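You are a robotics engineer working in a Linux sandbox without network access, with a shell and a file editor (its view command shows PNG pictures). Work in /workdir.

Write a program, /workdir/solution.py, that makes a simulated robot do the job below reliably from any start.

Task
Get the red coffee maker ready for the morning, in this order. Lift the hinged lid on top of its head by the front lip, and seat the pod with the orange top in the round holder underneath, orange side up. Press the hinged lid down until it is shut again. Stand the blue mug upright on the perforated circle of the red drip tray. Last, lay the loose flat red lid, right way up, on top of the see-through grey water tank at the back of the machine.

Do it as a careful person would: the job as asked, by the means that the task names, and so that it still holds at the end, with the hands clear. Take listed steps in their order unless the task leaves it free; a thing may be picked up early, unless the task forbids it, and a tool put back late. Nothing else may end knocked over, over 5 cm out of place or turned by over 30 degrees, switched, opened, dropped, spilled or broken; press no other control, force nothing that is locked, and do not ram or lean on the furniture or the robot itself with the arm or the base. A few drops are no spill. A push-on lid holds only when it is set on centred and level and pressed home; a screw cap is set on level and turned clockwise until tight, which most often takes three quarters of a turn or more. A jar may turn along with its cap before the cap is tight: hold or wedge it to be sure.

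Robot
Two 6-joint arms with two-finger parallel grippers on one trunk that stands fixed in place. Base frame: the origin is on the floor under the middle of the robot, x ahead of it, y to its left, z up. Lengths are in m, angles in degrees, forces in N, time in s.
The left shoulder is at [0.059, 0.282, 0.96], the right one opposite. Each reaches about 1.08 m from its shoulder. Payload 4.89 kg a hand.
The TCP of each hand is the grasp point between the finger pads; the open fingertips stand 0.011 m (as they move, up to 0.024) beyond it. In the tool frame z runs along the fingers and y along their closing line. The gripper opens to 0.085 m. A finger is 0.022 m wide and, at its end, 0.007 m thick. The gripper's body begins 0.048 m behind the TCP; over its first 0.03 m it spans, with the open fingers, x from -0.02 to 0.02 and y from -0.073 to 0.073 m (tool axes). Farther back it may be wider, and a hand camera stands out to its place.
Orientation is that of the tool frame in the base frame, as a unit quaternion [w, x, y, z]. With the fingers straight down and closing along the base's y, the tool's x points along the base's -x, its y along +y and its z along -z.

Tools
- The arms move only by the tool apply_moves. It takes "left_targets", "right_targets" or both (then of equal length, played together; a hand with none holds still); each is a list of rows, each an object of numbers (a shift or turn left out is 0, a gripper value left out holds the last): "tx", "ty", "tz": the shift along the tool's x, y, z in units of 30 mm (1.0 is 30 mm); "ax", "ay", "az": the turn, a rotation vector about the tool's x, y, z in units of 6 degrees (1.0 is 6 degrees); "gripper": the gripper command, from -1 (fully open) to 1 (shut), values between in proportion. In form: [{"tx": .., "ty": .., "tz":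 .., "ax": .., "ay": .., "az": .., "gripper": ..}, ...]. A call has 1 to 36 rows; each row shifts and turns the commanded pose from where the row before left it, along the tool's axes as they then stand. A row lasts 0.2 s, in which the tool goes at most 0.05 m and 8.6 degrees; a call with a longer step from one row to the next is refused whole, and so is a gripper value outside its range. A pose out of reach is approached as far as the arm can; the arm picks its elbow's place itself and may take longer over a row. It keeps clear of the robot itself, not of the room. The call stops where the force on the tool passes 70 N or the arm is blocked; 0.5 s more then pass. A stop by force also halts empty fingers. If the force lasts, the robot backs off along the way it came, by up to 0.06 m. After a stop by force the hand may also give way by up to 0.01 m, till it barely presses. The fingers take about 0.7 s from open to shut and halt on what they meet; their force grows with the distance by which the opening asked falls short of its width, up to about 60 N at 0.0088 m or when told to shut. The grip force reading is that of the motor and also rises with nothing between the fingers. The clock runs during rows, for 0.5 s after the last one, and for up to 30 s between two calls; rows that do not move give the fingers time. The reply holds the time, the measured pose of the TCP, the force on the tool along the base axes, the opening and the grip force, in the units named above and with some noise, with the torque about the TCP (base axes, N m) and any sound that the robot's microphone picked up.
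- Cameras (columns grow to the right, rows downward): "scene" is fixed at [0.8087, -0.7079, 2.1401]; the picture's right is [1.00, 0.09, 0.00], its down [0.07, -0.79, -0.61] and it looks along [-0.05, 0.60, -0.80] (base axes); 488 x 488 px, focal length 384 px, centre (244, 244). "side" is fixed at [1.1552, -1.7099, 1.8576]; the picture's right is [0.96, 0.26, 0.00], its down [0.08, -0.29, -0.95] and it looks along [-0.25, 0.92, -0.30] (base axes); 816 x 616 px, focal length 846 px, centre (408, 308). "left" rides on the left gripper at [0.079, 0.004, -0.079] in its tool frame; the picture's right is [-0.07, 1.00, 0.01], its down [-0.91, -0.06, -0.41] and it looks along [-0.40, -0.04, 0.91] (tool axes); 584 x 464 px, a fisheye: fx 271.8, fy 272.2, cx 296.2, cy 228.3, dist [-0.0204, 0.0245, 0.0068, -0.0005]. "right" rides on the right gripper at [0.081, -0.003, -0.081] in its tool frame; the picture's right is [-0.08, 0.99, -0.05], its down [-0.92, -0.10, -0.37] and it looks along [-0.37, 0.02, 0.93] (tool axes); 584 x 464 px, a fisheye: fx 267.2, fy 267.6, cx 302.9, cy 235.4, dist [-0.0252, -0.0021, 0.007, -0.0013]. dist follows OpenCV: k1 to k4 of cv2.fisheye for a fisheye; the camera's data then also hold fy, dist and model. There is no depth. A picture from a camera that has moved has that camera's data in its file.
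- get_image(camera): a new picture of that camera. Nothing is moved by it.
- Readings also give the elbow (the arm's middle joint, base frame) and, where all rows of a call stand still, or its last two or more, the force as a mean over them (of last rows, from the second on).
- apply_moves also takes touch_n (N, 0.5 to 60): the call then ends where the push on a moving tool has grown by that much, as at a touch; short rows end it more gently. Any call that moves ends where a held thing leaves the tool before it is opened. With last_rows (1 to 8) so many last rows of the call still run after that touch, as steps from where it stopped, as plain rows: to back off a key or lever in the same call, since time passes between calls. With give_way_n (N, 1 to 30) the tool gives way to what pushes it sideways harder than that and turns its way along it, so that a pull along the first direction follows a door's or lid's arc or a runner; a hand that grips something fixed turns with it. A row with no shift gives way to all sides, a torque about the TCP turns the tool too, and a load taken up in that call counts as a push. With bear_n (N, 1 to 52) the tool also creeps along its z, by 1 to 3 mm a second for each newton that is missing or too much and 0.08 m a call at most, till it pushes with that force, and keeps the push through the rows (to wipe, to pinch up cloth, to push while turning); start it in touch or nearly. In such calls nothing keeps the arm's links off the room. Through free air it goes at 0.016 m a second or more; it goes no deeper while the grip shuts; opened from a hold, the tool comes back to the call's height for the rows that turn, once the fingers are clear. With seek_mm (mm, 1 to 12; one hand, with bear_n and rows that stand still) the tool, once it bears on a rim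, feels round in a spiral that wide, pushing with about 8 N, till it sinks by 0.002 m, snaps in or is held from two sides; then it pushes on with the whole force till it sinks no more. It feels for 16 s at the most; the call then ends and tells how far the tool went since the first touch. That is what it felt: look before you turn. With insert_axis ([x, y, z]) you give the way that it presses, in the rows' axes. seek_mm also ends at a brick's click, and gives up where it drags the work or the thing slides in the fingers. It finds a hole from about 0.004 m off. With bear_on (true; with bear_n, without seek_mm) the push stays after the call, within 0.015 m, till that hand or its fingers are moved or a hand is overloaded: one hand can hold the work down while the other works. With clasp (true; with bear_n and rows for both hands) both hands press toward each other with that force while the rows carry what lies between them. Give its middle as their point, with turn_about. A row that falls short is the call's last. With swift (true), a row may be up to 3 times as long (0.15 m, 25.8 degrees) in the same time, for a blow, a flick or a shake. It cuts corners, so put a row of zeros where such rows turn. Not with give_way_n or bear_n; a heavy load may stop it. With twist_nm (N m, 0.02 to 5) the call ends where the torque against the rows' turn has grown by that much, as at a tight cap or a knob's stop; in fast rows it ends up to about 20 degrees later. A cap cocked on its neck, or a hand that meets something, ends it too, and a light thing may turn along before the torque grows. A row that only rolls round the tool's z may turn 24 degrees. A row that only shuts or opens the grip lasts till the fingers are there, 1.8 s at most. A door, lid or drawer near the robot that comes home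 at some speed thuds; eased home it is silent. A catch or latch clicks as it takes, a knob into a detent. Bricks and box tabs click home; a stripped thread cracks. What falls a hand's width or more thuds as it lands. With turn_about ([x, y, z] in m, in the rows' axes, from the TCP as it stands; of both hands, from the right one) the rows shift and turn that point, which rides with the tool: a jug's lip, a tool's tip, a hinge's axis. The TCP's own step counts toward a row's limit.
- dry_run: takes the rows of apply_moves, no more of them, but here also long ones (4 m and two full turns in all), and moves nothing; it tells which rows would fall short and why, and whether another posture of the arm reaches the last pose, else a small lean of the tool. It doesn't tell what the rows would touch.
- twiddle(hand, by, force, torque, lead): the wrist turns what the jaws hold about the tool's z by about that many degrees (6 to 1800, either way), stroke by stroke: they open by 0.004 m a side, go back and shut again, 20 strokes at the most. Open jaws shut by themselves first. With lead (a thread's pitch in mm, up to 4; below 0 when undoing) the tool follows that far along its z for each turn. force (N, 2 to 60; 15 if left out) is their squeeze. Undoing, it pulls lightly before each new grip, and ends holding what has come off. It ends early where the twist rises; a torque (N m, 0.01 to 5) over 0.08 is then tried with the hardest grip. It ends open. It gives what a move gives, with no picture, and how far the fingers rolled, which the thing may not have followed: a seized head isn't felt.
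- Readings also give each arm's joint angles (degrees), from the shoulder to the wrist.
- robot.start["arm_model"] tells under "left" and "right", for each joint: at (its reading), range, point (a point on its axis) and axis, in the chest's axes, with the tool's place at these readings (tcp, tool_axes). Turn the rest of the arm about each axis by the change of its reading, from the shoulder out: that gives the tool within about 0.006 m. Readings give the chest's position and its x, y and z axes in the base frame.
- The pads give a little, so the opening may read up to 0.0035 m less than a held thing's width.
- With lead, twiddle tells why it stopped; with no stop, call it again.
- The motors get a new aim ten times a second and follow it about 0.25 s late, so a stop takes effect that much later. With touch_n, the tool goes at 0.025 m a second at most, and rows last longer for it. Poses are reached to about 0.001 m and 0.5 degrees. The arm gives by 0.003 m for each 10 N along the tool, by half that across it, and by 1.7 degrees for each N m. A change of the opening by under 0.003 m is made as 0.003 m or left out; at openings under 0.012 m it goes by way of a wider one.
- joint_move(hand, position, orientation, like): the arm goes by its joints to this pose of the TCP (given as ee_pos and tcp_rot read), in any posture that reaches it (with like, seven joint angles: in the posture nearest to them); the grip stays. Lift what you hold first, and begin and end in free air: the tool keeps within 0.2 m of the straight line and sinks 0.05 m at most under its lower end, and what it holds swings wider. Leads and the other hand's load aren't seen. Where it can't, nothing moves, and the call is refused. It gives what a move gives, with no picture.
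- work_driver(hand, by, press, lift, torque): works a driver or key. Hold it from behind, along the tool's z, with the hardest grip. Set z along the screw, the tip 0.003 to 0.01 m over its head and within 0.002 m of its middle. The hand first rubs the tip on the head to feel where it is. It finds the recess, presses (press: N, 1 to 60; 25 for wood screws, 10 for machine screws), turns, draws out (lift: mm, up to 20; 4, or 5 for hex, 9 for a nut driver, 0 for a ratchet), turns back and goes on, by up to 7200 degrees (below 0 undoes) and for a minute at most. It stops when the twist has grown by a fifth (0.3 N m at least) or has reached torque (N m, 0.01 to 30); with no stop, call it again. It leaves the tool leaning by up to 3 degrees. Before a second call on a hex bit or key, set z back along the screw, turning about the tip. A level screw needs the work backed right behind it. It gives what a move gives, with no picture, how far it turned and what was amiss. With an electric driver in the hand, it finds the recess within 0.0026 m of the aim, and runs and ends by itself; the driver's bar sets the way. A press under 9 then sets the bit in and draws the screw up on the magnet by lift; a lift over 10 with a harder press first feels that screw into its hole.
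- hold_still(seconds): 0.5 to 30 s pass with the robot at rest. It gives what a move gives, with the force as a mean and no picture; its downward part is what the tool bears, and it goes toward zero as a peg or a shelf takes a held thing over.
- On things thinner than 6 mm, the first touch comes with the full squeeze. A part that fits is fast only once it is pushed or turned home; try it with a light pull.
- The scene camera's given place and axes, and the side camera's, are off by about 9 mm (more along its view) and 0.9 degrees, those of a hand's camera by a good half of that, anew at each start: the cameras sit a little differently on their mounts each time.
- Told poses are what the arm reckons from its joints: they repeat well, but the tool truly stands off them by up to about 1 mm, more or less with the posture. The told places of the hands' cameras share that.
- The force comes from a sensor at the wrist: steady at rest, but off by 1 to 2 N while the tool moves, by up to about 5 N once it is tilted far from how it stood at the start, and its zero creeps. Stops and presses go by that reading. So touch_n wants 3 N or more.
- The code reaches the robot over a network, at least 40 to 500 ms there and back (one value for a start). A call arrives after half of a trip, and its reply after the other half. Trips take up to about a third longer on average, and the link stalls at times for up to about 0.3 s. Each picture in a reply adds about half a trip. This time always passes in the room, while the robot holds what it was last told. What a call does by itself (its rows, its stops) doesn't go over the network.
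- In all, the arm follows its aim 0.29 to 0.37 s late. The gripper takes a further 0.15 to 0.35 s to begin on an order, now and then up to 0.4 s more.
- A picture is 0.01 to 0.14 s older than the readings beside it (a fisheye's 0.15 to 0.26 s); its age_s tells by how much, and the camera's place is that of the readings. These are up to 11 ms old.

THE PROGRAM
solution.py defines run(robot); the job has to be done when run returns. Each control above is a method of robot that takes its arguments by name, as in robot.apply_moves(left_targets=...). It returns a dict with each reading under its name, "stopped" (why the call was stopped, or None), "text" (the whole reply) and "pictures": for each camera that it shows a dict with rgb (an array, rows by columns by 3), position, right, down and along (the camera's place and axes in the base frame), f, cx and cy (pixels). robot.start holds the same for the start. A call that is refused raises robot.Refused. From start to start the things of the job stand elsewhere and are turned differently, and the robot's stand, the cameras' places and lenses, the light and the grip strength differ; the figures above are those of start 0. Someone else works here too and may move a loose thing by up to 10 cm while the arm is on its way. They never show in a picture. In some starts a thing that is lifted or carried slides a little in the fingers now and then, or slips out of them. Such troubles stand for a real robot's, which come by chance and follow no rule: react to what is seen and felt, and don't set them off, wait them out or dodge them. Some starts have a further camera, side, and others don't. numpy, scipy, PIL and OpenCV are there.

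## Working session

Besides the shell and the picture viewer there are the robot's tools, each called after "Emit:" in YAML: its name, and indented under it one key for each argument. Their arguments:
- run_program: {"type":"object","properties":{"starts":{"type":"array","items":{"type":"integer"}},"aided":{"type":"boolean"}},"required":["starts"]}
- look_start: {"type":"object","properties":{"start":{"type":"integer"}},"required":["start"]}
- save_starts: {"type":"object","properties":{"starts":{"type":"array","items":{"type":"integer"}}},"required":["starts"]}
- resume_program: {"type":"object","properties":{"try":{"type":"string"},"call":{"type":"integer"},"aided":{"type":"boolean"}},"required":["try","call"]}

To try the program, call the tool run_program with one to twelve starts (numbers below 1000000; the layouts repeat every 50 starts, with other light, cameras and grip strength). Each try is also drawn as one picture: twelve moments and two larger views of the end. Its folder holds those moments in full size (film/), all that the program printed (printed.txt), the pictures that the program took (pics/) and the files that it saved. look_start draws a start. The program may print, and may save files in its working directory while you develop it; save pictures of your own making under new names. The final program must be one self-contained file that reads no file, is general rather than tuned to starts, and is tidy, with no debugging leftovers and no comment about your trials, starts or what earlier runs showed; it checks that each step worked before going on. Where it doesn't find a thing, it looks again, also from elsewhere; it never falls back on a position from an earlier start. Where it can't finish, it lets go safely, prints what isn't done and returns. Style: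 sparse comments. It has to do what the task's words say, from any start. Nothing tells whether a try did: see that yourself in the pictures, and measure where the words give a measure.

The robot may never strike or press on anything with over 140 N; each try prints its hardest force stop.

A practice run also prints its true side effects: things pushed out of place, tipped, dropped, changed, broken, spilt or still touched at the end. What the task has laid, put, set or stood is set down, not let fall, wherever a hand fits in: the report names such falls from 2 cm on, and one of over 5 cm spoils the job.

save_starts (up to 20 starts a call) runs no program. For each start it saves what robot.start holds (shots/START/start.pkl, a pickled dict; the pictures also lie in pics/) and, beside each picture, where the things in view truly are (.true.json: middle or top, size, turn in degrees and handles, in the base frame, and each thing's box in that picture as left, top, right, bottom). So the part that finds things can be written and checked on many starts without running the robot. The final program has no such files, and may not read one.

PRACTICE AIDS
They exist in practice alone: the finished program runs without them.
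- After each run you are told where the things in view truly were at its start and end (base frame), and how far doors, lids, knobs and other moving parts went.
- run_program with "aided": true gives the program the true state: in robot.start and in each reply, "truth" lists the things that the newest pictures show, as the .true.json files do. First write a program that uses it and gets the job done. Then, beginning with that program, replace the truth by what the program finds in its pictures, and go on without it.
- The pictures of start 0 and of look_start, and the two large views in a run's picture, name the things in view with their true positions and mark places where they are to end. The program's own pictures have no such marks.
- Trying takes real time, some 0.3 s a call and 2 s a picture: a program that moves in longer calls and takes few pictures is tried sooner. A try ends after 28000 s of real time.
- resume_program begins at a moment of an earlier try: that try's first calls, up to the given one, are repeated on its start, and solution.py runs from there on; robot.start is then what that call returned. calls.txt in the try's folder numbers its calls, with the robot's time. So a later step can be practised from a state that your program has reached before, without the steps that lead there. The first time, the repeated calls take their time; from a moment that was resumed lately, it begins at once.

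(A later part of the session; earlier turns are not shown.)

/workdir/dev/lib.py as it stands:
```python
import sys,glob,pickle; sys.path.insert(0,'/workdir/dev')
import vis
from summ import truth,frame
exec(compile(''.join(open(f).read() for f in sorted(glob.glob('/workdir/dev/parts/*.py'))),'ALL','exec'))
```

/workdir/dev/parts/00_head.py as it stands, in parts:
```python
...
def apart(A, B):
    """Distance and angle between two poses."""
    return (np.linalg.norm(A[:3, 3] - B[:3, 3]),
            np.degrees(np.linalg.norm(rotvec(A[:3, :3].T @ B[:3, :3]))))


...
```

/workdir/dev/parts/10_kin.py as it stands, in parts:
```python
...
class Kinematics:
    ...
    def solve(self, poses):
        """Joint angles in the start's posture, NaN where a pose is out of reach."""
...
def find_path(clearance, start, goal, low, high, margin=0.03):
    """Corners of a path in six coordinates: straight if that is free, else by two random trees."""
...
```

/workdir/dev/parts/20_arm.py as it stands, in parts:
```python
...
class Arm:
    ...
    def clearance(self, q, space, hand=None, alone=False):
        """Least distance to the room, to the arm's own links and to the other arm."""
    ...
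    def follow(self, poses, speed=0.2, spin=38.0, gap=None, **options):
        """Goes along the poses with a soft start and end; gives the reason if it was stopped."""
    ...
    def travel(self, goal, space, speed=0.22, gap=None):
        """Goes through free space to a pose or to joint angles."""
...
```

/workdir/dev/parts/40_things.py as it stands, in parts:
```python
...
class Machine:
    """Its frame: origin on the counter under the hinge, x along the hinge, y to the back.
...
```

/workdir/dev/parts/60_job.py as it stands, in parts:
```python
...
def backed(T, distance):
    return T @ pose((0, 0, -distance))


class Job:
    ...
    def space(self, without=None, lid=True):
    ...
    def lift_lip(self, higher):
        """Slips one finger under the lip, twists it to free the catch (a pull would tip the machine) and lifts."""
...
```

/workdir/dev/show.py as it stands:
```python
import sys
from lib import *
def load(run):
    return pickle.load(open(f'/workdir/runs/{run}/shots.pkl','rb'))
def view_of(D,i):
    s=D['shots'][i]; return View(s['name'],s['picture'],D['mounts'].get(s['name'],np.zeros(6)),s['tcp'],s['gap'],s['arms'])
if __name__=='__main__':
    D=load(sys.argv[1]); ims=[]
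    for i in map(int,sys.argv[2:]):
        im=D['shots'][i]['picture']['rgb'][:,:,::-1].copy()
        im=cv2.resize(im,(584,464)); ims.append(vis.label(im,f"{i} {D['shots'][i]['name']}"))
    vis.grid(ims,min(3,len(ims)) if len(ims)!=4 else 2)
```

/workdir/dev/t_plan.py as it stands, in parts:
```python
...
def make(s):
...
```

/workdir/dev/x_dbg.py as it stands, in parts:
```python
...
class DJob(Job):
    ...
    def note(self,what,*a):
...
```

```bash
cd /workdir/runs; cat > ../dev/lg.sh <<'E'
#!/bin/bash
# lg.sh run [pattern]
grep -v -E "\] (course|in|gripped|down|pick|hover) " /workdir/runs/$1/log.txt | grep -E "${2:-.}" | sed -E 's/ +/ /g; s/\[ /[/g; s/ size .*//; s/ [0-9]+s\]/]/' | cut -c1-170
E
chmod +x ../dev/lg.sh; ../dev/lg.sh 020_start3 | head -70; echo; ../dev/lg.sh 020_start0 | head -24
```

```text
[14 p7] survey fit 0.61/692 angle 0.2 /-0.0 err [-0.7 -0.5 -0.6] yaw 0.2 z0 0.1 circle [-0.5 0.1 -0.1]
[18 p7] twisted [0.7 -2.1 5.5]
[19 p7] swept [-0.1 -1.4 2.3] [0.0006 0.3864]
[23 p9] recheck fit 0.56/216 angle 44.2 /43.4 err [0.4 -0.8 -0.6] yaw 0.5
[31 p11] recheck fit 0.59/257 angle 76.2 /75.9 err [0.1 -0.3 -0.6] yaw 0.4
[35 p13] located fit 0.86/32 pod err [-0.5 -1.3 0.4] yaw 0.0 lean 0.0/0
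[35 p13] plan pod 2.2 left False 35.0 0.0454
[42 p15] hold fit 0.99/66 [2.1 -0.5 -1.6 0.1 -0.6 -0. ] 0.0452 22.5 [0.6 -0.2 0.9] pod err [-0.9 0.5 2.8] yaw 0.0 lean 0.6/0
[43 p15] carried False None
[44 p16] hold fit 0.97/65 [0.1 -0. -0. -0.4 1.4 -0.6] 0.0452 22.3 [-0.3 -0.2 1.7] pod err [0.1 -0.3 3. ] yaw 0.0 lean 1.4/0
[45 p16] carried True None
[46 p17] hold fit 0.80/53 [1.9 -0.1 -1.5 0.6 -1.5 0.1] 0.0452 22.7 [-0.2 -0.8 1.6] pod err [0.1 0.6 5. ] yaw 0.0 lean 1.6/1
[46 p17] recheck fit 0.65/250 angle 76.3 /75.9 err [-0.5 -0.1 -0.6] yaw 0.5
[49 p17] lowered TOUCH [0.2 -0.6 3.2] [0.5 0.3 15.1] pod err [-0.3 -0.1 5. ] yaw 0.0 lean 0.4/1
[52 p17] lowered TOUCH [0.6 -0.5 2.8] [1.3 -3.1 15.6] pod err [0.6 0.3 5.5] yaw 0.0 lean 0.1/1
[55 p17] lowered TOUCH [0.7 -0.6 2.6] [-1.5 2.7 15.4] pod err [-0.2 0.2 5.4] yaw 0.0 lean 0.2/1
[58 p17] lowered TOUCH [0.6 0. 2.9] [-2.8 -1.4 15.8] pod err [0.5 0.1 5.7] yaw 0.0 lean 0.1/1
[61 p17] lowered TOUCH [0.1 -0.4 2.7] [2.7 1.5 15.7] pod err [-0.2 0. 5.6] yaw 0.0 lean 0.7/1
[63 p17] lowered TOUCH [0. -0.1 1.7] [2.4 -3.9 18.7] pod err [-0.4 0.6 5.6] yaw 0.0 lean 0.0/1
[65 p17] lowered TOUCH [0.5 -0.8 1.7] [-2.2 3. 21.5] pod err [0.1 0.6 5.4] yaw 0.0 lean 0.1/1
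[68 p17] lowered TOUCH [0.7 -0.7 2.6] [0.5 -0.1 15.5] pod err [-0.3 0.4 5.4] yaw 0.0 lean 0.2/1
[73 p19] inspect fit 0.57/60 [-2.8 -0.1 -0.5] pod err [-1.4 0.4 -0.5] yaw 0.0 lean 2.4/0
[79 p19] pressed 10.0 [1.1 -0.9 6.6] 0.0061
[80 p19] pressed 18.0 [0.6 0.4 7.9] 0.0056
[84 p21] recheck fit 0.56/189 angle 2.9 /2.6 err [-0.1 -0. -0.6] yaw 0.4
[89 p21] pressed 18.0 [1.5 0.3 6.8] 0.0059
[90 p21] pressed 28.0 [5.8 -5.6 32.8] 0.0042
[94 p23] recheck fit 0.52/176 angle 3.0 /2.6 err [0.1 -0.3 -0.6] yaw 0.3
[99 p23] pressed 28.0 [6.5 -5. 29. ] 0.0039
[100 p23] pressed 40.0 [6.4 -12.9 52.9] 0.0022
[104 p25] recheck fit 0.55/177 angle 2.8 /2.6 err [0.5 0.1 -0.6] yaw -0.3
[109 p25] pressed 40.0 [6.2 -6.5 31.7] 0.0036
[110 p25] SOUND heard: click
[110 p25] pressed 52.0 [4.4 -13.9 55.8] -0.0003
[114 p27] recheck fit 0.54/171 angle 0.5 /0.1 err [0.7 0.6 -0.6] yaw 1.7
[119 p30] tray fit 0.96/207 [0.3 -0.5 0.2]
[128 p35] located fit 0.60/184 mug err [-0. -0.2 0.9] yaw -1.5 lean 0.0/0
[128 p35] plan mug 3.0 right False 45.0 0.0125
[134 p37] hold fit 0.40/125 [2.5 -0.1 -1.5 0.6 0.3 -0.4] 0.0137 64.3 [-1.2 0.8 -3.5] mug err [2. 1.4 3.2] yaw 1.1 lean 0.6/0
[135 p37] carried False None
[136 p38] hold fit 0.39/121 [0. -0. 0. 0.3 0. 0.2] 0.0137 63.3 [-1. -0.3 -4.4] mug err [-0.4 -2.9 2.9] yaw 0.7 lean 0.3/0
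[137 p38] carried True None
[138 p39] hold fit 0.53/87 [-0.2 0. 0.5 -0.9 0.2 -0.2] 0.0137 64.0 [-0.6 -1. -4.6] mug err [-0.8 -2. 2. ] yaw 0.2 lean 0.9/0
[141 p39] lowered TOUCH [-0.1 -0.9 -2.4] [-0.5 -0.6 3.8] mug err [-0.5 -2.3 2.7] yaw 0.8 lean 0.1/1
[146 p41] inspect fit 0.48/155 [-3.6 -0.7 0.3] mug err [-3.4 -1.7 -0.4] yaw -0.4 lean 1.6/0
[149 p43] located fit 1.00/108 tank lid err [-1.7 -0.6 0.3] yaw 0.1 lean 0.0/0
[149 p43] plan tank lid 0.8 right True 12.0 0.0074
[155 p45] hold fit 0.96/138 [0. -0.2 -2.5 0.4 0.5 0.3] 0.0074 63.6 [1. 0. -0.3] tank lid err [-0.9 0.2 1.8] yaw -0.4 lean 0.7/0
[156 p45] carried True None
[157 p46] hold fit 0.94/135 [0.6 -0.1 0.6 0.1 0.1 0. ] 0.0074 63.6 [1.1 0.5 -0.6] tank lid err [-0.7 -0.2 1.5] yaw 0.2 lean 0.3/1
[160 p46] lowered TOUCH [1.3 0.7 -0.5] [-0.6 0.6 2. ] tank lid err [-0.9 -0.1 2.3] yaw -0.2 lean 0.6/0
[165 p48] located fit 0.99/109 tank lid err [-1.5 -0.7 0.3] yaw -0.6 lean 0.0/0
[165 p48] plan tank lid 1.6 left False 42.0 0.0074
[172 p50] hold fit 0.94/112 [0.5 -0.2 -2.2 0.3 0.1 -0.1] 0.0074 63.7 [-0.5 -1.2 1. ] tank lid err [-0.8 1.2 1.9] yaw 0.0 lean 0.2/0
[173 p50] carried False None
[174 p51] hold fit 0.97/58 [-3.9 -0. 5.1 -0.2 0.7 -0. ] 0.0074 63.9 [-0.5 -1.4 2.3] tank lid err [-0.9 0.7 2. ] yaw 0.6 lean 0.8/0
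[175 p51] carried True None
[176 p52] hold fit 0.88/71 [-1.9 -0.2 -0. 0.1 0.7 0.6] 0.0074 64.1 [-0.4 -1.2 2.4] tank lid err [-1.3 1.5 0.6] yaw -0.3 lean 1.1/1
[179 p52] lowered TOUCH [0.3 -1.1 3.5] [-0.9 0.2 1.7] tank lid err [-1.6 1.3 0.6] yaw -0.3 lean 0.2/0
[186 p55] inspect fit 0.88/209 [1.4 -1.1 1.2] tank lid err [-0.3 0.2 0. ] yaw -0.1 lean 0.8/0

[14 p7] survey fit 0.59/772 angle 0.3 /-0.0 err [-0.2 -0.5 -0.8] yaw -0.0 z0 1.4 circle [-1.2 0.5 -1.6]
[23 p9] recheck fit 0.60/230 angle 0.5 /-0.0 err [-0.1 -0.1 -0.8] yaw -0.1
[27 p9] twisted [-0.7 -9.7 0.3]
[28 p9] swept [-0.3 -6.2 -0.3] [0.0005 0.649 ]
[32 p11] recheck fit 0.63/299 angle 44.6 /43.7 err [0.1 -0.6 -0.8] yaw 0.5
[40 p13] recheck fit 0.64/299 angle 77.7 /77.2 err [-0.2 0.2 -0.8] yaw 0.4
[44 p15] located fit 0.93/38 pod err [-1.3 -1.3 1.2] yaw 0.0 lean 0.0/0
[44 p15] plan pod 4.6 left False 45.0 0.0486
[51 p17] hold fit 0.17/11 [0.3 0. 0.3 0.6 1.2 -0.6] 0.0476 17.2 [-0.5 -3.8 -0.5] pod err [-4.7 -1.3 0.8] yaw 0.0 lean 1.5/0
[53 p17] TROUBLE the pod is not in the hand
[80 p30] TROUBLE the pod is nowhere to be seen
[101 p41] TROUBLE the pod is nowhere to be seen
[122 p52] TROUBLE the pod is nowhere to be seen
[143 p63] TROUBLE the pod is nowhere to be seen
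[164 p74] TROUBLE the pod is nowhere to be seen
[185 p85] TROUBLE the pod is nowhere to be seen
Traceback (most recent call last):
 File "solution.py", line 1747, in run
 job.work()
 ~~~~~~~~^^
 File "solution.py", line 1683, in work
 self.bring(self.pod, self.pod_goal)
 ~~~~~~~~~~^^^^^^^^^^^^^^^^^^^^^^^^^
 File "solution.py", line 1678, in bring
```

```bash
cd /workdir/dev; grep -E "\] (in|pick|hover|down|gripped) " ../runs/020_start0/log.txt | cut -c1-150; ./lg.sh 020_start21 "twist|press|click|lowered|inspect|TROU|hold|tray"; ./lg.sh 020_start1 "twist|press|click|lowered|inspect|TROU|tray"; python3 show.py 020_start0 16 17 20 21
```

```text
[19 p7 57s] in [-1.2 -6. 1.4] [ 0.1 121.3]
[26 p9 73s] in [-1.2 -9. 2. ] [0.0006 0.3003]
[35 p11 99s] in [-0.7 -7.7 1.5] [0.0005 0.2202]
[47 p16 127s] hover fit 0.98/60 [0.0035 1.4663]
[47 p16 127s] pick pod err [-4.5  0.1  1.2] yaw 0.0 lean 0.0/0
[48 p16 131s] down [-0.6 -3.8 0.4] [0.0011 0.4377]
[49 p16 133s] gripped 0.0476 16.7 [-0.2 -3.8 0.7]
[18 p7] twisted [-0.6 -0.1 -0.5]
[42 p15] hold fit 0.97/89 [1. -0.3 -0.4 0.9 -0.2 0.5] 0.0499 27.4 [0.6 0.2 -0.7] pod err [-0.3 0.6 2.9] yaw 0.0 lean 1.0/0
[44 p16] hold fit 0.97/87 [0.7 0.2 -0.7 -0.2 4.7 -0.3] 0.0499 27.1 [0. 0. -0.3] pod err [0.8 1.2 3.8] yaw 0.0 lean 4.6/1
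[46 p17] hold fit 0.86/78 [0.4 -0.4 -1.2 0.6 1. 0.4] 0.0499 27.2 [0.3 0.1 -0.1] pod err [0.6 2. 5.3] yaw 0.0 lean 1.7/4
[49 p17] lowered TOUCH [-0.2 -0.3 0.8] [-0.4 0. 12.8] pod err [0.3 2.1 5.3] yaw 0.0 lean 0.3/6
[54 p19] inspect fit 0.60/78 [-1.8 -0.6 -0.6] pod err [-1. 0.4 -0.1] yaw 0.0 lean 2.1/0
[60 p19] pressed 10.0 [3. 3.1 2. ] 0.0047
[61 p19] SOUND heard: click
[61 p19] pressed 18.0 [5.7 -1.1 16.3] 0.0001
[70 p24] tray fit 0.90/262 [0.1 -0.1 0.2]
[86 p31] hold fit 0.51/147 [0.7 -0. -0.8 -0.3 1.6 -0.4] 0.0147 76.9 [0.6 1.6 -5.6] mug err [0.3 2.6 3.2] yaw -0.5 lean 1.7/0
[88 p32] hold fit 0.46/135 [-0. -0.1 -0.2 0.2 0.2 0.3] 0.0147 76.2 [1.8 0. -5.1] mug err [-1. 1.8 4. ] yaw 0.3 lean 0.4/1
[90 p33] hold fit 0.73/117 [1.1 0. -1.1 0.3 0.7 0.2] 0.0147 76.7 [0.8 0.9 -5.1] mug err [-1.7 1.9 6.2] yaw 0.4 lean 0.8/2
[93 p33] lowered TOUCH [1. -0.1 -1.6] [1.5 -0.3 8.9] mug err [-1. 1.5 6.1] yaw 0.4 lean 0.8/2
[98 p35] inspect fit 0.56/206 [-1.9 1.4 1.6] mug err [-2.4 2.5 1.6] yaw -0.6 lean 1.9/0
[108 p39] hold fit 0.94/142 [0.2 0.2 -1.9 -0.3 0.4 -0.4] 0.0083 76.3 [-0.1 -0.1 -0.7] tank lid err [-1. 1.5 1.9] yaw -0.1 lean 0.6/0
[110 p40] hold fit 0.98/149 [-0.4 -0.1 0.6 0.3 0.1 0.1] 0.0083 76.7 [-0.3 0.4 -0.4] tank lid err [-0.9 2. 2.5] yaw -0.0 lean 0.4/0
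[113 p40] lowered TOUCH [-0.3 0.8 0.8] [0.6 -0.5 0.8] tank lid err [-0.5 2. 2.5] yaw -0.2 lean 0.5/0
[125 p44] hold fit 0.92/131 [1. -0.3 -0.4 0.6 -0.7 0.4] 0.0083 77.0 [0.8 0. -2.7] tank lid err [-0.4 0.4 2.6] yaw 0.0 lean 1.0/0
[128 p45] hold fit 0.77/60 [-2.4 -0.8 4.8 0.5 1.9 1.5] 0.0083 77.5 [0.3 0.1 -1.7] tank lid err [1.3 0.6 -3.2] yaw -0.2 lean 2.3/1
[130 p46] hold fit 0.75/73 [-2.5 -0.4 -1.5 -0.9 2.2 0.5] 0.0083 76.8 [0.5 0.3 -1.6] tank lid err [0.1 1.3 -3.8] yaw -1.2 lean 2.3/2
[133 p46] lowered TOUCH [0.2 0.2 0.1] [0.4 0.4 2.2] tank lid err [-0. 2.1 -2.8] yaw -1.3 lean 0.4/3
[140 p49] inspect fit 0.86/202 [0.3 0.1 0.9] tank lid err [-0. 0.9 0.9] yaw 0.0 lean 0.3/0
[18 p7] twisted [1.6 2.5 -2.7]
[47 p17] lowered TOUCH [0.4 0.3 1. ] [0.2 0. 8.7] pod err [-1.7 -0.8 2.8] yaw 0.0 lean 0.2/2
[52 p19] inspect fit 0.73/77 [0.4 2. 0.6] pod err [-0.8 1.4 1.6] yaw 0.0 lean 3.8/0
[58 p19] pressed 10.0 [2.4 4.4 0.5] 0.0057
[59 p19] SOUND heard: click
[59 p19] pressed 18.0 [5. 1.8 16. ] 0.001
[68 p24] tray fit 0.99/235 [0.2 -0.3 -0.2]
[90 p33] lowered TOUCH [0.8 1.2 -1.7] [-0.8 0.4 5.4] mug err [-1.4 -4.8 2.5] yaw 0.5 lean 0.1/3
[95 p35] inspect fit 0.37/145 [1.1 -5. -0.5] mug err [1. -6. -0.7] yaw 0.2 lean 6.4/0
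[106 p38] lowered TOUCH [-0.8 0.8 -1.2] [1. 1.2 10.3] mug err [-1. 0.6 5.1] yaw 1.2 lean 0.8/3
[111 p40] inspect fit 0.35/131 [-1. -1.2 3. ] mug err [-1.6 -1.4 1.2] yaw 2.2 lean 1.4/0
[126 p45] lowered TOUCH [0.1 -0.1 -0.3] [0. 0. 0.3] tank lid err [0. 0.2 3. ] yaw -0.1 lean 0.3/0
[145 p51] lowered TOUCH [2.1 1.2 0.1] [0. -0.1 1.4] tank lid err [-0. -0. 1.1] yaw 0.3 lean 0.2/0
[152 p54] inspect fit 0.88/216 [0.2 0.2 0.6] tank lid err [0.1 0.3 0.4] yaw 0.3 lean 0.1/0
```

View /workdir/dev/m1.png

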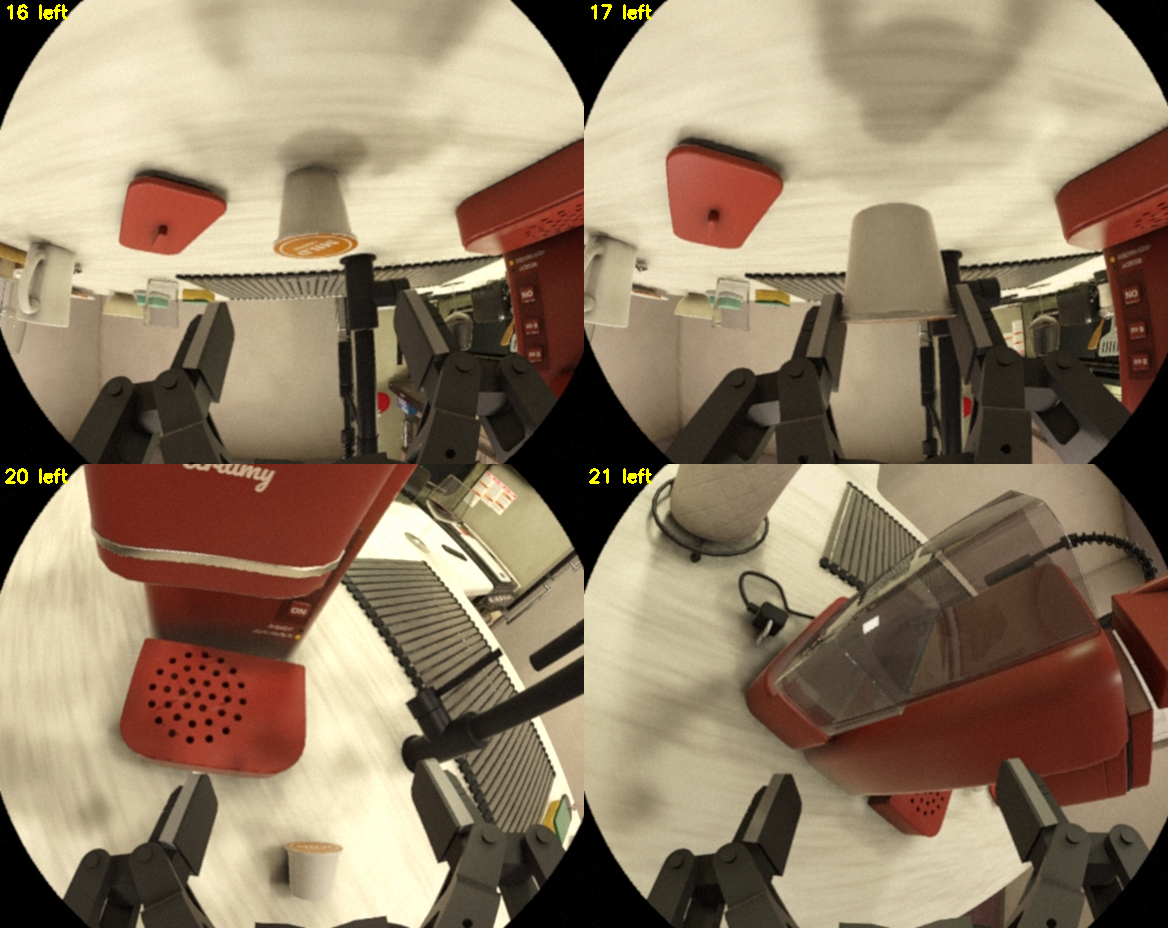

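```bash
cd /workdir/dev; sed -n 12,23p ../runs/020_start0/calls.txt | paste -sd' '; cat > t8.py <<'E'
from t_plan import *
from show import load
job=make(0); D=load('020_start0'); arm=job.main
print(arm.kin.low,arm.kin.high)
for i in (6,7,8): print(i,arm.kin.solve(D['shots'][i]['tcp']))
job.machine=Machine(D['shots'][8]['machine'])
q0=arm.kin.solve(D['shots'][7]['tcp'])[0]
def ri(poses,gap):
    q=arm.kin.solve(backed(poses[0],0.05))[0]; print(q)
    print(np.round(find_path(lambda l: arm.clearance(l,job.space()),q0,q,arm.kin.low,arm.kin.high))); raise Done
job.reach_in=ri
try: job.lift_lip(0)
except Done: pass
E
python3 t8.py; ls ../runs/020_start0/film ../runs/020_start0
```

```text
12 26.3 s get_image 13 30.0 s apply_moves 14 30.0 s get_image 15 33.9 s apply_moves 16 35.0 s apply_moves 17 43.0 s apply_moves 18 50.9 s apply_moves 19 56.6 s apply_moves 20 57.8 s apply_moves 21 60.6 s apply_moves 22 60.7 s get_image 23 60.9 s get_image
[-166.  -91.   14.  -62.   14. -171.] [166. 108. 160. 269. 166. 171.]
6 [[-8.04   26.0842 25.3227 78.2143 69.0365 78.5361]]
7 [[ 34.6506  24.3866  63.0992 121.6791 147.14    87.0855]]
8 [[  0.9633  -2.1941  89.7528 153.5371  83.0189  32.41  ]]
[ 26.7007  30.4226  67.7524 188.175  141.3267 -90.    ]
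[[ 35.  24.  63. 122. 147.  87.]
 [ 27.  30.  68. 188. 141. -90.]]
../runs/020_start0:
calls.txt
film
film.png
log.txt
pics
printed.txt
shots.pkl
solution.py

../runs/020_start0/film:
00_0s.png
01_26s.png
02_57s.png
03_78s.png
04_99s.png
05_117s.png
06_148s.png
07_190s.png
08_235s.png
09_273s.png
10_328s.png
11_387s.png
```

```bash
cd /workdir/dev; cat > b4.py <<'E'
def body(job):
    arm=job.main
    def ri(poses,gap):
        job.note('q',arm.joints)
        arm.travel(backed(poses[0], 0.05), job.space(), gap=gap)
        job.note('q',arm.joints,apart(arm.tcp,backed(poses[0], 0.05))); print(job.reply['text'][:700],file=job.logf)
        arm.follow([backed(poses[0], 0.01)], 0.025, touch_n=5)
        job.note('q',arm.joints,apart(arm.tcp,backed(poses[0], 0.01))); print(job.reply['text'][:500],file=job.logf,flush=True)
    job.reach_in=ri; job.lift_lip(0)
E
python3 mkexp.py 020_start0 8 b4.py
```

```text
(no output)
```

Emit:
resume_program:
  try: "020_start0"
  call: 14

```text
start 0: the program ran to its end; ended at 34 s after 3 calls; force stops 0; side effects: none; picture: runs/021_start0/film.png
truly, at the start (base frame, m): coffee maker lid middle [0.873, 0.19, 1.343], turned to -0.0 degrees (shut 0.0, open 80.0); mild coffee pod middle [0.841, -0.068, 1.046], turned -44.0 degrees; mug middle [0.644, -0.504, 1.076], turned -8.0 degrees; drip tray top [0.848, 0.155, 1.062], turned -33.0 degrees; water tank lid middle [0.878, -0.203, 1.034], turned -44.0 degrees; coffee maker water tank middle [0.966, 0.319, 1.187], turned 153.0 degrees; pod coffee maker middle [0.923, 0.239, 1.171], turned -28.0 degrees; coffee maker drip tray middle [0.864, 0.142, 1.043], turned -33.0 degrees
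truly, at the end (base frame, m): coffee maker lid middle [0.873, 0.19, 1.343], turned to -0.0 degrees (shut 0.0, open 80.0); mild coffee pod middle [0.841, -0.068, 1.046], turned -44.0 degrees; mug middle [0.644, -0.504, 1.076], turned -8.0 degrees; drip tray top [0.848, 0.155, 1.062], turned -33.0 degrees; water tank lid middle [0.878, -0.203, 1.034], turned -44.0 degrees; coffee maker water tank middle [0.966, 0.319, 1.187], turned 153.0 degrees; eight ounce brew button middle [0.953, 0.176, 1.186], slid to -0.0 (shut 0.0, open 0.002); six ounce brew button middle [0.953, 0.176, 1.152], slid to -0.0 (shut 0.0, open 0.002); pod coffee maker middle [0.923, 0.239, 1.171], turned -28.0 degrees; coffee maker drip tray middle [0.864, 0.142, 1.043], turned -33.0 degrees; coffee maker power button middle [0.953, 0.176, 1.115], slid to -0.0 (shut 0.0, open 0.002); tap lever middle [1.068, 0.044, 1.083], turned to 0.0 degrees (shut 0.0, open 55.0)
truly, parts that move: coffee maker lid turns from 0 (shut) to 80 (open) degrees: -0 at the start, -0 to -0 on the way, -0 at the end; eight ounce brew button slides from 0 (shut) to 2 (open) mm: -0 at the start, -0 to -0 on the way, -0 at the end; six ounce brew button slides from 0 (shut) to 2 (open) mm: -0 at the start, -0 to -0 on the way, -0 at the end; coffee maker power button slides from 0 (shut) to 2 (open) mm: -0 at the start, -0 to -0 on the way, -0 at the end; tap lever turns from 0 (shut) to 55 (open) degrees: 0 at the start, 0 to 0 on the way, 0 at the end
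```

```bash
cd /workdir; cat $(ls -d runs/* | tail -1)/log.txt | cut -c1-300
```

```text
[0 p-1 31s] course 0.0
[0 p-1 31s] q [ 34.7 24.4 63.1 121.7 147.2 87. ]
[1 p-1 32s] q [ 34.2 24.7 63.5 126. 146.9 75.7] [ 0.1 122.5]
t: 32.4
left_ee_pos: [0.7021, 0.0665, 1.3146]
left_tcp_rot: [0.532, -0.439, 0.723, 0.025]
left_ft_force: [-1.2, -6.3, 1.3]
left_moment: [0.34, 0.13, 0.62]
left_finger_gap: 0.0803
left_gripper_force: 0.1
left_joint angles: [34.2, 24.7, 0.0, 63.5, 126.0, 146.9, 75.7]
left_elbow: [0.2028, 0.3138, 1.346]
left hand out of reach, approached as far as the arm can: row 3 (row 3: the arm would meet the robot's body; short by 0.007 m and 7.0 degrees)
right_ee_pos: [0.3003, -0.3264, 1.355]
right_tcp_rot: [0.002, 0.086, 0.996, -0.001]
right_ft_force: [-0.2, -0.4, -0.2]
right_moment: [0.05, -0.02, 0.03]
right_finger_gap: 0.0853
right_gripper_force: 0.0
right_joint angles: [-9.9, -25.1, 0.0, 75.1, 50.2, 9
[2 p-1 34s] q [ 34.1 24.9 63.4 126.2 147.2 74.2] [ 0.1 121. ]
t: 33.5
left_ee_pos: [0.7033, 0.0677, 1.3152]
left_tcp_rot: [0.534, -0.431, 0.727, 0.034]
left_ft_force: [-1.1, -6.0, 1.8]
left_moment: [0.32, 0.19, 0.61]
left_finger_gap: 0.0803
left_gripper_force: 0.1
left_joint angles: [34.1, 24.9, 0.0, 63.4, 126.2, 147.2, 74.2]
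left_elbow: [0.2039, 0.3139, 1.345]
left hand out of reach, approached as far as the arm can: row 2 (row 2: the arm would meet the robot's body; short by 0.005 m and 4.0 degrees)
right_ee_pos: [0.3003, -0.3264, 1.3549]
right_tcp_rot: 
```

```bash
cd /workdir/dev; wc -l parts/*.py x_dbg.py; cat build.sh; cat parts/00_head.py parts/10_kin.py parts/20_arm.py
```

```text
   90 parts/00_head.py
  178 parts/10_kin.py
  106 parts/20_arm.py
  305 parts/30_vision.py
  249 parts/40_things.py
  177 parts/50_find.py
  327 parts/60_job.py
  257 parts/70_carry.py
   61 x_dbg.py
 1750 total
#!/bin/bash
# usage: build.sh file...   (concatenates into solution.py)
cd /workdir/dev; cat "$@" > /workdir/solution.py; python3 -m py_compile /workdir/solution.py
"""Readies the pod coffee maker: pod in, lid shut, mug on the tray, lid on the tank."""
from collections import namedtuple
from itertools import product

import cv2
import numpy as np
from scipy import ndimage
from scipy.optimize import minimize
from scipy.spatial.transform import Rotation

UP = np.array([0.0, 0.0, 1.0])
SIDES = ("left", "right")
FULL_GAP = 0.085
REST = np.array([-10.0, -25.0, 75.0, 50.0, 90.0, 0.0])
HOVER, LIFT, WIDER = 0.06, 0.04, 0.022
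Grasp = namedtuple("Grasp", "T width cost")
Plan = namedtuple("Plan", "cost arm grasp goal")


class Trouble(Exception):
    """A step did not work out."""


# ---------------------------------------------------------------- geometry

def unit(v):
    v = np.asarray(v, float)
    return v / np.maximum(np.linalg.norm(v, axis=-1, keepdims=True), 1e-12)


def wrap(degrees):
    return (degrees + 180.0) % 360.0 - 180.0


def turn(axis, degrees):
    return cv2.Rodrigues(unit(axis) * np.radians(degrees))[0]


def rotvec(R):
    return Rotation.from_matrix(R).as_rotvec()


def heading(v):
    return np.degrees(np.arctan2(v[1], v[0]))


def level(degrees):
    return np.array([np.cos(np.radians(degrees)), np.sin(np.radians(degrees)), 0.0])


def pose(p=(0, 0, 0), R=None):
    T = np.eye(4)
    T[:3, 3] = p
    if R is not None:
        T[:3, :3] = R
    return T


def inverse(T):
    return pose(-T[:3, :3].T @ T[:3, 3], T[:3, :3].T)


def apply(T, points):
    return np.asarray(points, float) @ T[:3, :3].T + T[:3, 3]


def shifted(T, by):
    return pose(T[:3, 3] + by, T[:3, :3])


def apart(A, B):
    """Distance and angle between two poses."""
    return (np.linalg.norm(A[:3, 3] - B[:3, 3]),
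            np.degrees(np.linalg.norm(rotvec(A[:3, :3].T @ B[:3, :3]))))


def between(A, B, t):
    R = A[:3, :3] @ cv2.Rodrigues(rotvec(A[:3, :3].T @ B[:3, :3]) * t)[0]
    return pose(A[:3, 3] + t * (B[:3, 3] - A[:3, 3]), R)


def lean_of(T):
    return np.degrees(np.arccos(np.clip(T[2, 2], -1, 1)))


def tool_axes(azimuth, tilt, roll=0.0):
    """Fingers tilted from straight down toward azimuth; roll 0 has the camera below, 180 on top."""
    down = np.diag([-1.0, 1.0, -1.0])
    return turn(UP, azimuth) @ turn((0, 1, 0), -tilt) @ down @ turn(UP, roll)


# ---------------------------------------------------------------- arm model and free space

class Kinematics:
    """One arm; the left is worked out as the mirror image of the right."""

    def __init__(self, side, start):
        model = start["arm_model"][side]
        point = np.array(model["point"])
        across = np.array(model["axis"][1])
        flat = point - np.outer(point @ across, across)
        self.base = np.array(start["chest position"]) + point[0]
        self.mirror = np.array([1.0, -1.0 if side == "left" else 1.0, 1.0])
        self.upper = np.linalg.norm(flat[3] - flat[1])
        self.fore = np.linalg.norm(flat[4] - flat[3])
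        self.wrist = abs((point[6] - point[5]) @ model["axis"][5])
        self.offset = abs((point[5] - point[0]) @ across)
        self.tool = abs((model["tcp"] - point[5]) @ model["axis"][6])
        self.low, self.high = np.delete(np.array(model["range"]), 2, 0).T + [[4.0], [-4.0]]
        self.low[2] = self.low[4] = 14.0  # away from the stretched elbow and the wrist's singularity

    def chain(self, q):
        q = np.radians(np.atleast_2d(q))[:, :, None]
        out = np.hstack([np.cos(q[:, 0]), np.sin(q[:, 0]), 0 * q[:, 0]])
        across = np.cross(UP, out)

        def pointing(angle):
            return out * np.sin(angle) + UP * np.cos(angle)

        elbow = self.upper * pointing(q[:, 1])
        wrist = elbow + self.fore * pointing(q[:, 1] + q[:, 2])
        link = pointing(q[:, 1] + q[:, 2] - q[:, 3] + np.pi / 2)
        hub = wrist + self.offset * across + self.wrist * link
        z = np.cross(across, link) * np.sin(q[:, 4]) + across * np.cos(q[:, 4])
        x = -link * np.cos(q[:, 5]) - np.cross(z, link) * np.sin(q[:, 5])
        m = self.mirror
        T = np.tile(np.eye(4), (len(q), 1, 1))
        T[:, :3] = np.stack([x * m, np.cross(z * m, x * m), z * m, (hub + self.tool * z) * m + self.base], -1)
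        return T, across * m, link * m, elbow * m + self.base, wrist * m + self.base, hub * m + self.base

    def forward(self, q):
        return self.chain(q)[0]

    def solve(self, poses):
        """Joint angles in the start's posture, NaN where a pose is out of reach."""
        T = np.asarray(poses).reshape(-1, 4, 4)
        x, z = T[:, :3, 0] * self.mirror, T[:, :3, 2] * self.mirror
        hub = (T[:, :3, 3] - self.base) * self.mirror - self.tool * z
        with np.errstate(invalid="ignore", divide="ignore"):
            q0 = np.arctan2(hub[:, 1], hub[:, 0]) - np.arcsin(self.offset / np.hypot(hub[:, 0], hub[:, 1]))
            out = np.stack([np.cos(q0), np.sin(q0), 0 * q0], 1)
            across = np.cross(UP, out)
            q4 = np.arccos((z * across).sum(1))
            link = unit(np.cross(z, across))
            wrist = hub - self.wrist * link
            r, h = (wrist * out).sum(1), wrist[:, 2]
            q2 = np.arccos((r * r + h * h - self.upper ** 2 - self.fore ** 2) / (2 * self.upper * self.fore))
            q1 = np.arctan2(r, h) - np.arctan2(self.fore * np.sin(q2), self.upper + self.fore * np.cos(q2))
            q3 = q1 + q2 + np.pi / 2 - np.arctan2((link * out).sum(1), link[:, 2])
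            q5 = np.arctan2(-(x * np.cross(z, link)).sum(1), -(x * link).sum(1))
            q = np.degrees(np.stack([q0, q1, q2, q3, q4, q5], 1))
            q[:, 3] = (q[:, 3] - self.low[3]) % 360.0 + self.low[3]
            q[~((q >= self.low) & (q <= self.high)).all(1)] = np.nan
        return q

    def slack(self, q):
        """Degrees to the nearest joint limit."""
        return np.minimum(q - self.low, self.high - q).min(-1)

    def balls(self, q, extra):
        """Balls that cover the arm (upper arm and forearm first) and those given in the tool frame."""
        T, across, link, elbow, wrist, hub = self.chain(q)
        z = T[:, :3, 2]
        parts = [(self.base + (elbow - self.base) * t + 0.138 * across, 0.066) for t in (0.3, 0.55, 0.8, 1.0)]
        parts += [(elbow + 0.03 * across, 0.068)]
        parts += [(elbow + (wrist - elbow) * t, 0.048) for t in (0.2, 0.36, 0.52, 0.68, 0.84)]
        parts += [(wrist + t * across, 0.052) for t in (-0.015, 0.06, self.offset)]
        parts += [(hub - t * link, 0.052) for t in (0.125, 0.05)]
        parts += [(hub + t * z, r) for t, r in ((-0.025, 0.052), (0.02, 0.048), (0.06, 0.046), (0.1, 0.044))]
        centres = np.concatenate([np.stack([c for c, _ in parts], 1),
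                                  extra[:, :3] @ T[:, :3, :3].transpose(0, 2, 1) + T[:, None, :3, 3]], 1)
        return centres, np.concatenate([[r for _, r in parts], extra[:, 3]])


ARM_BALLS, WRIST_BALLS = 10, 19


def tip_reach(gap):
    """How far the fingertips stand beyond the TCP."""
    return np.sqrt(0.0572 ** 2 - (gap / 2 - 0.0052) ** 2) - 0.0327


def hand_balls(gap, tips=True):
    """Gripper and camera as balls (x, y, z, radius) in the tool frame."""
    half, tip = gap / 2, tip_reach(gap)
    balls = [(0, 0, -0.11, 0.041), (0, 0.018, -0.08, 0.03), (0, -0.018, -0.08, 0.03),
             (0.086, 0, -0.094, 0.029), (0.055, 0, -0.11, 0.018)]
    for s in (-1, 1):
        balls += [(0, s * (0.039 + 0.4 * half), -0.06, 0.02), (0, s * (half + 0.021), tip - 0.053, 0.014)]
        balls += [(x, s * (half + 0.0077), tip - 0.047, 0.01) for x in (-0.012, 0.012)]
        if tips:
            balls += [(0, s * (half + 0.004), tip - behind, 0.012) for behind in (0.01, 0.027)]
    return np.array(balls)


class Space:
    """Boxes, with rounded upright edges, to keep clear of."""

    def __init__(self):
        self.boxes, self.extra = [], 0.0

    def add(self, T, low, high, radius=0.0, scale=1.0):
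        low, high, radius = np.array(low) * scale - self.extra, np.array(high) * scale + self.extra, radius * scale
        self.boxes.append((inverse(T @ pose((low + high) / 2)), (high - low) / 2 - (radius, radius, 0), radius))

    def distance(self, points):
        def outside(a, b):
            return np.hypot(np.maximum(a, 0), np.maximum(b, 0)) + np.minimum(np.maximum(a, b), 0)

        flat = points.reshape(-1, 3)
        best = np.full(len(flat), 9.0)
        for into, half, radius in self.boxes:
            x, y, z = (np.abs(apply(into, flat)) - half).T
            best = np.minimum(best, outside(outside(x, y) - radius, z))
        return best.reshape(points.shape[:-1])


def line_between(a, b, step=2.0):
    n = max(1, int(np.ceil(np.abs((b - a) * (1, 1, 0.8, 0.45, 0.4, 0.25)).max() / step)))
    return a + np.linspace(0, 1, n + 1)[:, None] * (b - a)


def find_path(clearance, start, goal, low, high, margin=0.03):
    """Corners of a path in six coordinates: straight if that is free, else by two random trees."""
    ends = np.minimum(clearance(np.array([start, goal])) - 0.003, margin)

    def free_part(a, b):
        line = line_between(a, b, 1.2)
        need = np.minimum(ends[0] + 0.001 * np.abs(line - start).max(1), ends[1] + 0.001 * np.abs(line - goal).max(1))
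        blocked = np.flatnonzero(clearance(line) < np.minimum(need, margin))
        return (line[max(blocked[0] - 2, 0)], False) if len(blocked) else (b, True)

    def grow(tree, target):
        near = int(np.argmin([np.abs(q - target).sum() for q, _ in tree]))
        reached, whole = free_part(tree[near][0], target)
        tree.append((reached, near))
        return reached, whole

    def branch(tree):
        nodes, i = [], len(tree) - 1
        while i is not None:
            nodes.append(tree[i][0])
            i = tree[i][1]
        return nodes

    if free_part(start, goal)[1]:
        return [start, goal]
    rng = np.random.default_rng(1)
    trees = [(start, None)], [(goal, None)]
    for i in range(500):
        sample = start + rng.random() * (goal - start) + rng.normal(size=6) * (high - low) * min(0.06 + 0.002 * i, 0.25)
        reached, _ = grow(trees[i % 2], np.clip(sample, low, high))
        if grow(trees[1 - i % 2], reached)[1]:
            break
    else:
        return None
    path = branch(trees[0])[::-1] + branch(trees[1])[1:]
    for _ in range(50):
        if len(path) < 3:
            break
        i, j = np.sort(rng.choice(len(path) - 1, 2, replace=False))
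        a, b = (path[n] + rng.random() * (path[n + 1] - path[n]) for n in (i, j))
        if free_part(path[i], path[j + 1])[1]:
            path = path[:i + 1] + path[j + 1:]
        elif free_part(a, b)[1]:
            path = path[:i + 1] + [a, b] + path[j + 1:]
    return path


# ---------------------------------------------------------------- moving an arm

class Arm:
    def __init__(self, side, job):
        self.side, self.job = side, job
        self.kin = Kinematics(side, job.robot.start)
        self.eye = inverse(self.tcp) @ told_pose(job.robot.start["pictures"][side])

    def read(self, name):
        return np.array(self.job.reply[f"{self.side}_{name}"], float)

    @property
    def tcp(self):
        return pose(self.read("ee_pos"), Rotation.from_quat(np.roll(self.read("tcp_rot"), -1)).as_matrix())

    @property
    def joints(self):
        return np.delete(self.read("joint angles"), 2)

    @property
    def gap(self):
        return float(self.read("finger_gap"))

    @property
    def force(self):
        return self.read("ft_force")

    @property
    def other(self):
        return self.job.arms[SIDES[self.side == "left"]]

    def clearance(self, q, space, hand=None, alone=False):
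        """Least distance to the room, to the arm's own links and to the other arm."""
        centres, radii = self.kin.balls(q, hand_balls(self.gap) if hand is None else hand)

        def gaps(a, ra, b, rb):
            return (np.linalg.norm(a[:, :, None] - b[:, None], axis=-1) - ra[:, None] - rb).min((1, 2))

        best = (space.distance(centres) - radii).min(1)
        own = gaps(centres[:, WRIST_BALLS:], radii[WRIST_BALLS:], centres[:, :ARM_BALLS], radii[:ARM_BALLS])
        folded = gaps(centres[:, ARM_BALLS:], radii[ARM_BALLS:], centres[:, :4], radii[:4])
        best = np.minimum(best, np.minimum(own, folded) - 0.005)
        if not alone:
            theirs = self.other.kin.balls(self.other.joints, hand_balls(FULL_GAP))
            best = np.minimum(best, gaps(centres, radii, *theirs) - 0.03)
        return best

    def rate(self, poses, space, hand=None):
        """Clearance and joint angles at each pose, the other arm left aside; -1 where out of reach."""
        q = self.kin.solve(poses)
        clear = np.full(len(q), -1.0)
        good = np.flatnonzero(~np.isnan(q[:, 0]))
        for part in np.array_split(good, len(good) // 500 + 1):
            if len(part):
                clear[part] = self.clearance(q[part], space, hand, alone=True)
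        return clear, q

    def send(self, rows, **options):
        for i in range(0, len(rows), 36):
            reply = self.job.call("apply_moves", **{f"{self.side}_targets": rows[i:i + 36]}, **options)
            if reply["stopped"]:
                return reply["stopped"]
        return None

    def follow(self, poses, speed=0.2, spin=38.0, gap=None, **options):
        """Goes along the poses with a soft start and end; gives the reason if it was stopped."""
        poses = [self.tcp] + list(poses)
        costs = [max(d / speed, a / spin, 1e-6) / 0.2 for d, a in map(apart, poses, poses[1:])]
        marks = np.concatenate([[0], np.cumsum(costs)])
        if marks[-1] < 0.5:
            steps = np.ones(1)
        else:
            steps = np.concatenate([[0.5], np.ones(int(np.ceil(marks[-1])) - 1), [0.5]])
        rows, last = [], poses[0]
        for mark in np.cumsum(steps) / steps.sum() * marks[-1]:
            i = int(np.clip(np.searchsorted(marks, mark) - 1, 0, len(costs) - 1))
            now = between(poses[i], poses[i + 1], (mark - marks[i]) / costs[i])
            change = inverse(last) @ now
            values = np.concatenate([change[:3, 3] / 0.03, np.degrees(rotvec(change[:3, :3])) / 6])
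            rows.append(dict(zip(("tx", "ty", "tz", "ax", "ay", "az"), map(float, values))))
            last = now
        if gap is not None:
            rows[0]["gripper"] = self.grip_value(gap)
        return self.send(rows + [{}, {}], **options)

    @staticmethod
    def grip_value(gap):
        return float(np.clip(1 - 2 * gap / FULL_GAP, -1, 1))

    def grip(self, gap):
        self.send([{"gripper": self.grip_value(gap)}, {}, {}])

    def travel(self, goal, space, speed=0.22, gap=None):
        """Goes through free space to a pose or to joint angles."""
        q = goal if np.ndim(goal) == 1 else self.kin.solve(goal)[0]
        if np.isnan(q[0]):
            raise Trouble(f"a pose is out of the {self.side} arm's reach")
        path = find_path(lambda line: self.clearance(line, space), self.joints, q, self.kin.low, self.kin.high)
        if path is None:
            raise Trouble(f"the {self.side} arm has no free way")
        poses = list(self.kin.forward(np.vstack([line_between(a, b)[1:] for a, b in zip(path, path[1:])])))
        stopped = self.follow(poses, speed, gap=gap)
        if stopped:
            raise Trouble(f"the {self.side} arm was stopped on its way: {stopped}")
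```

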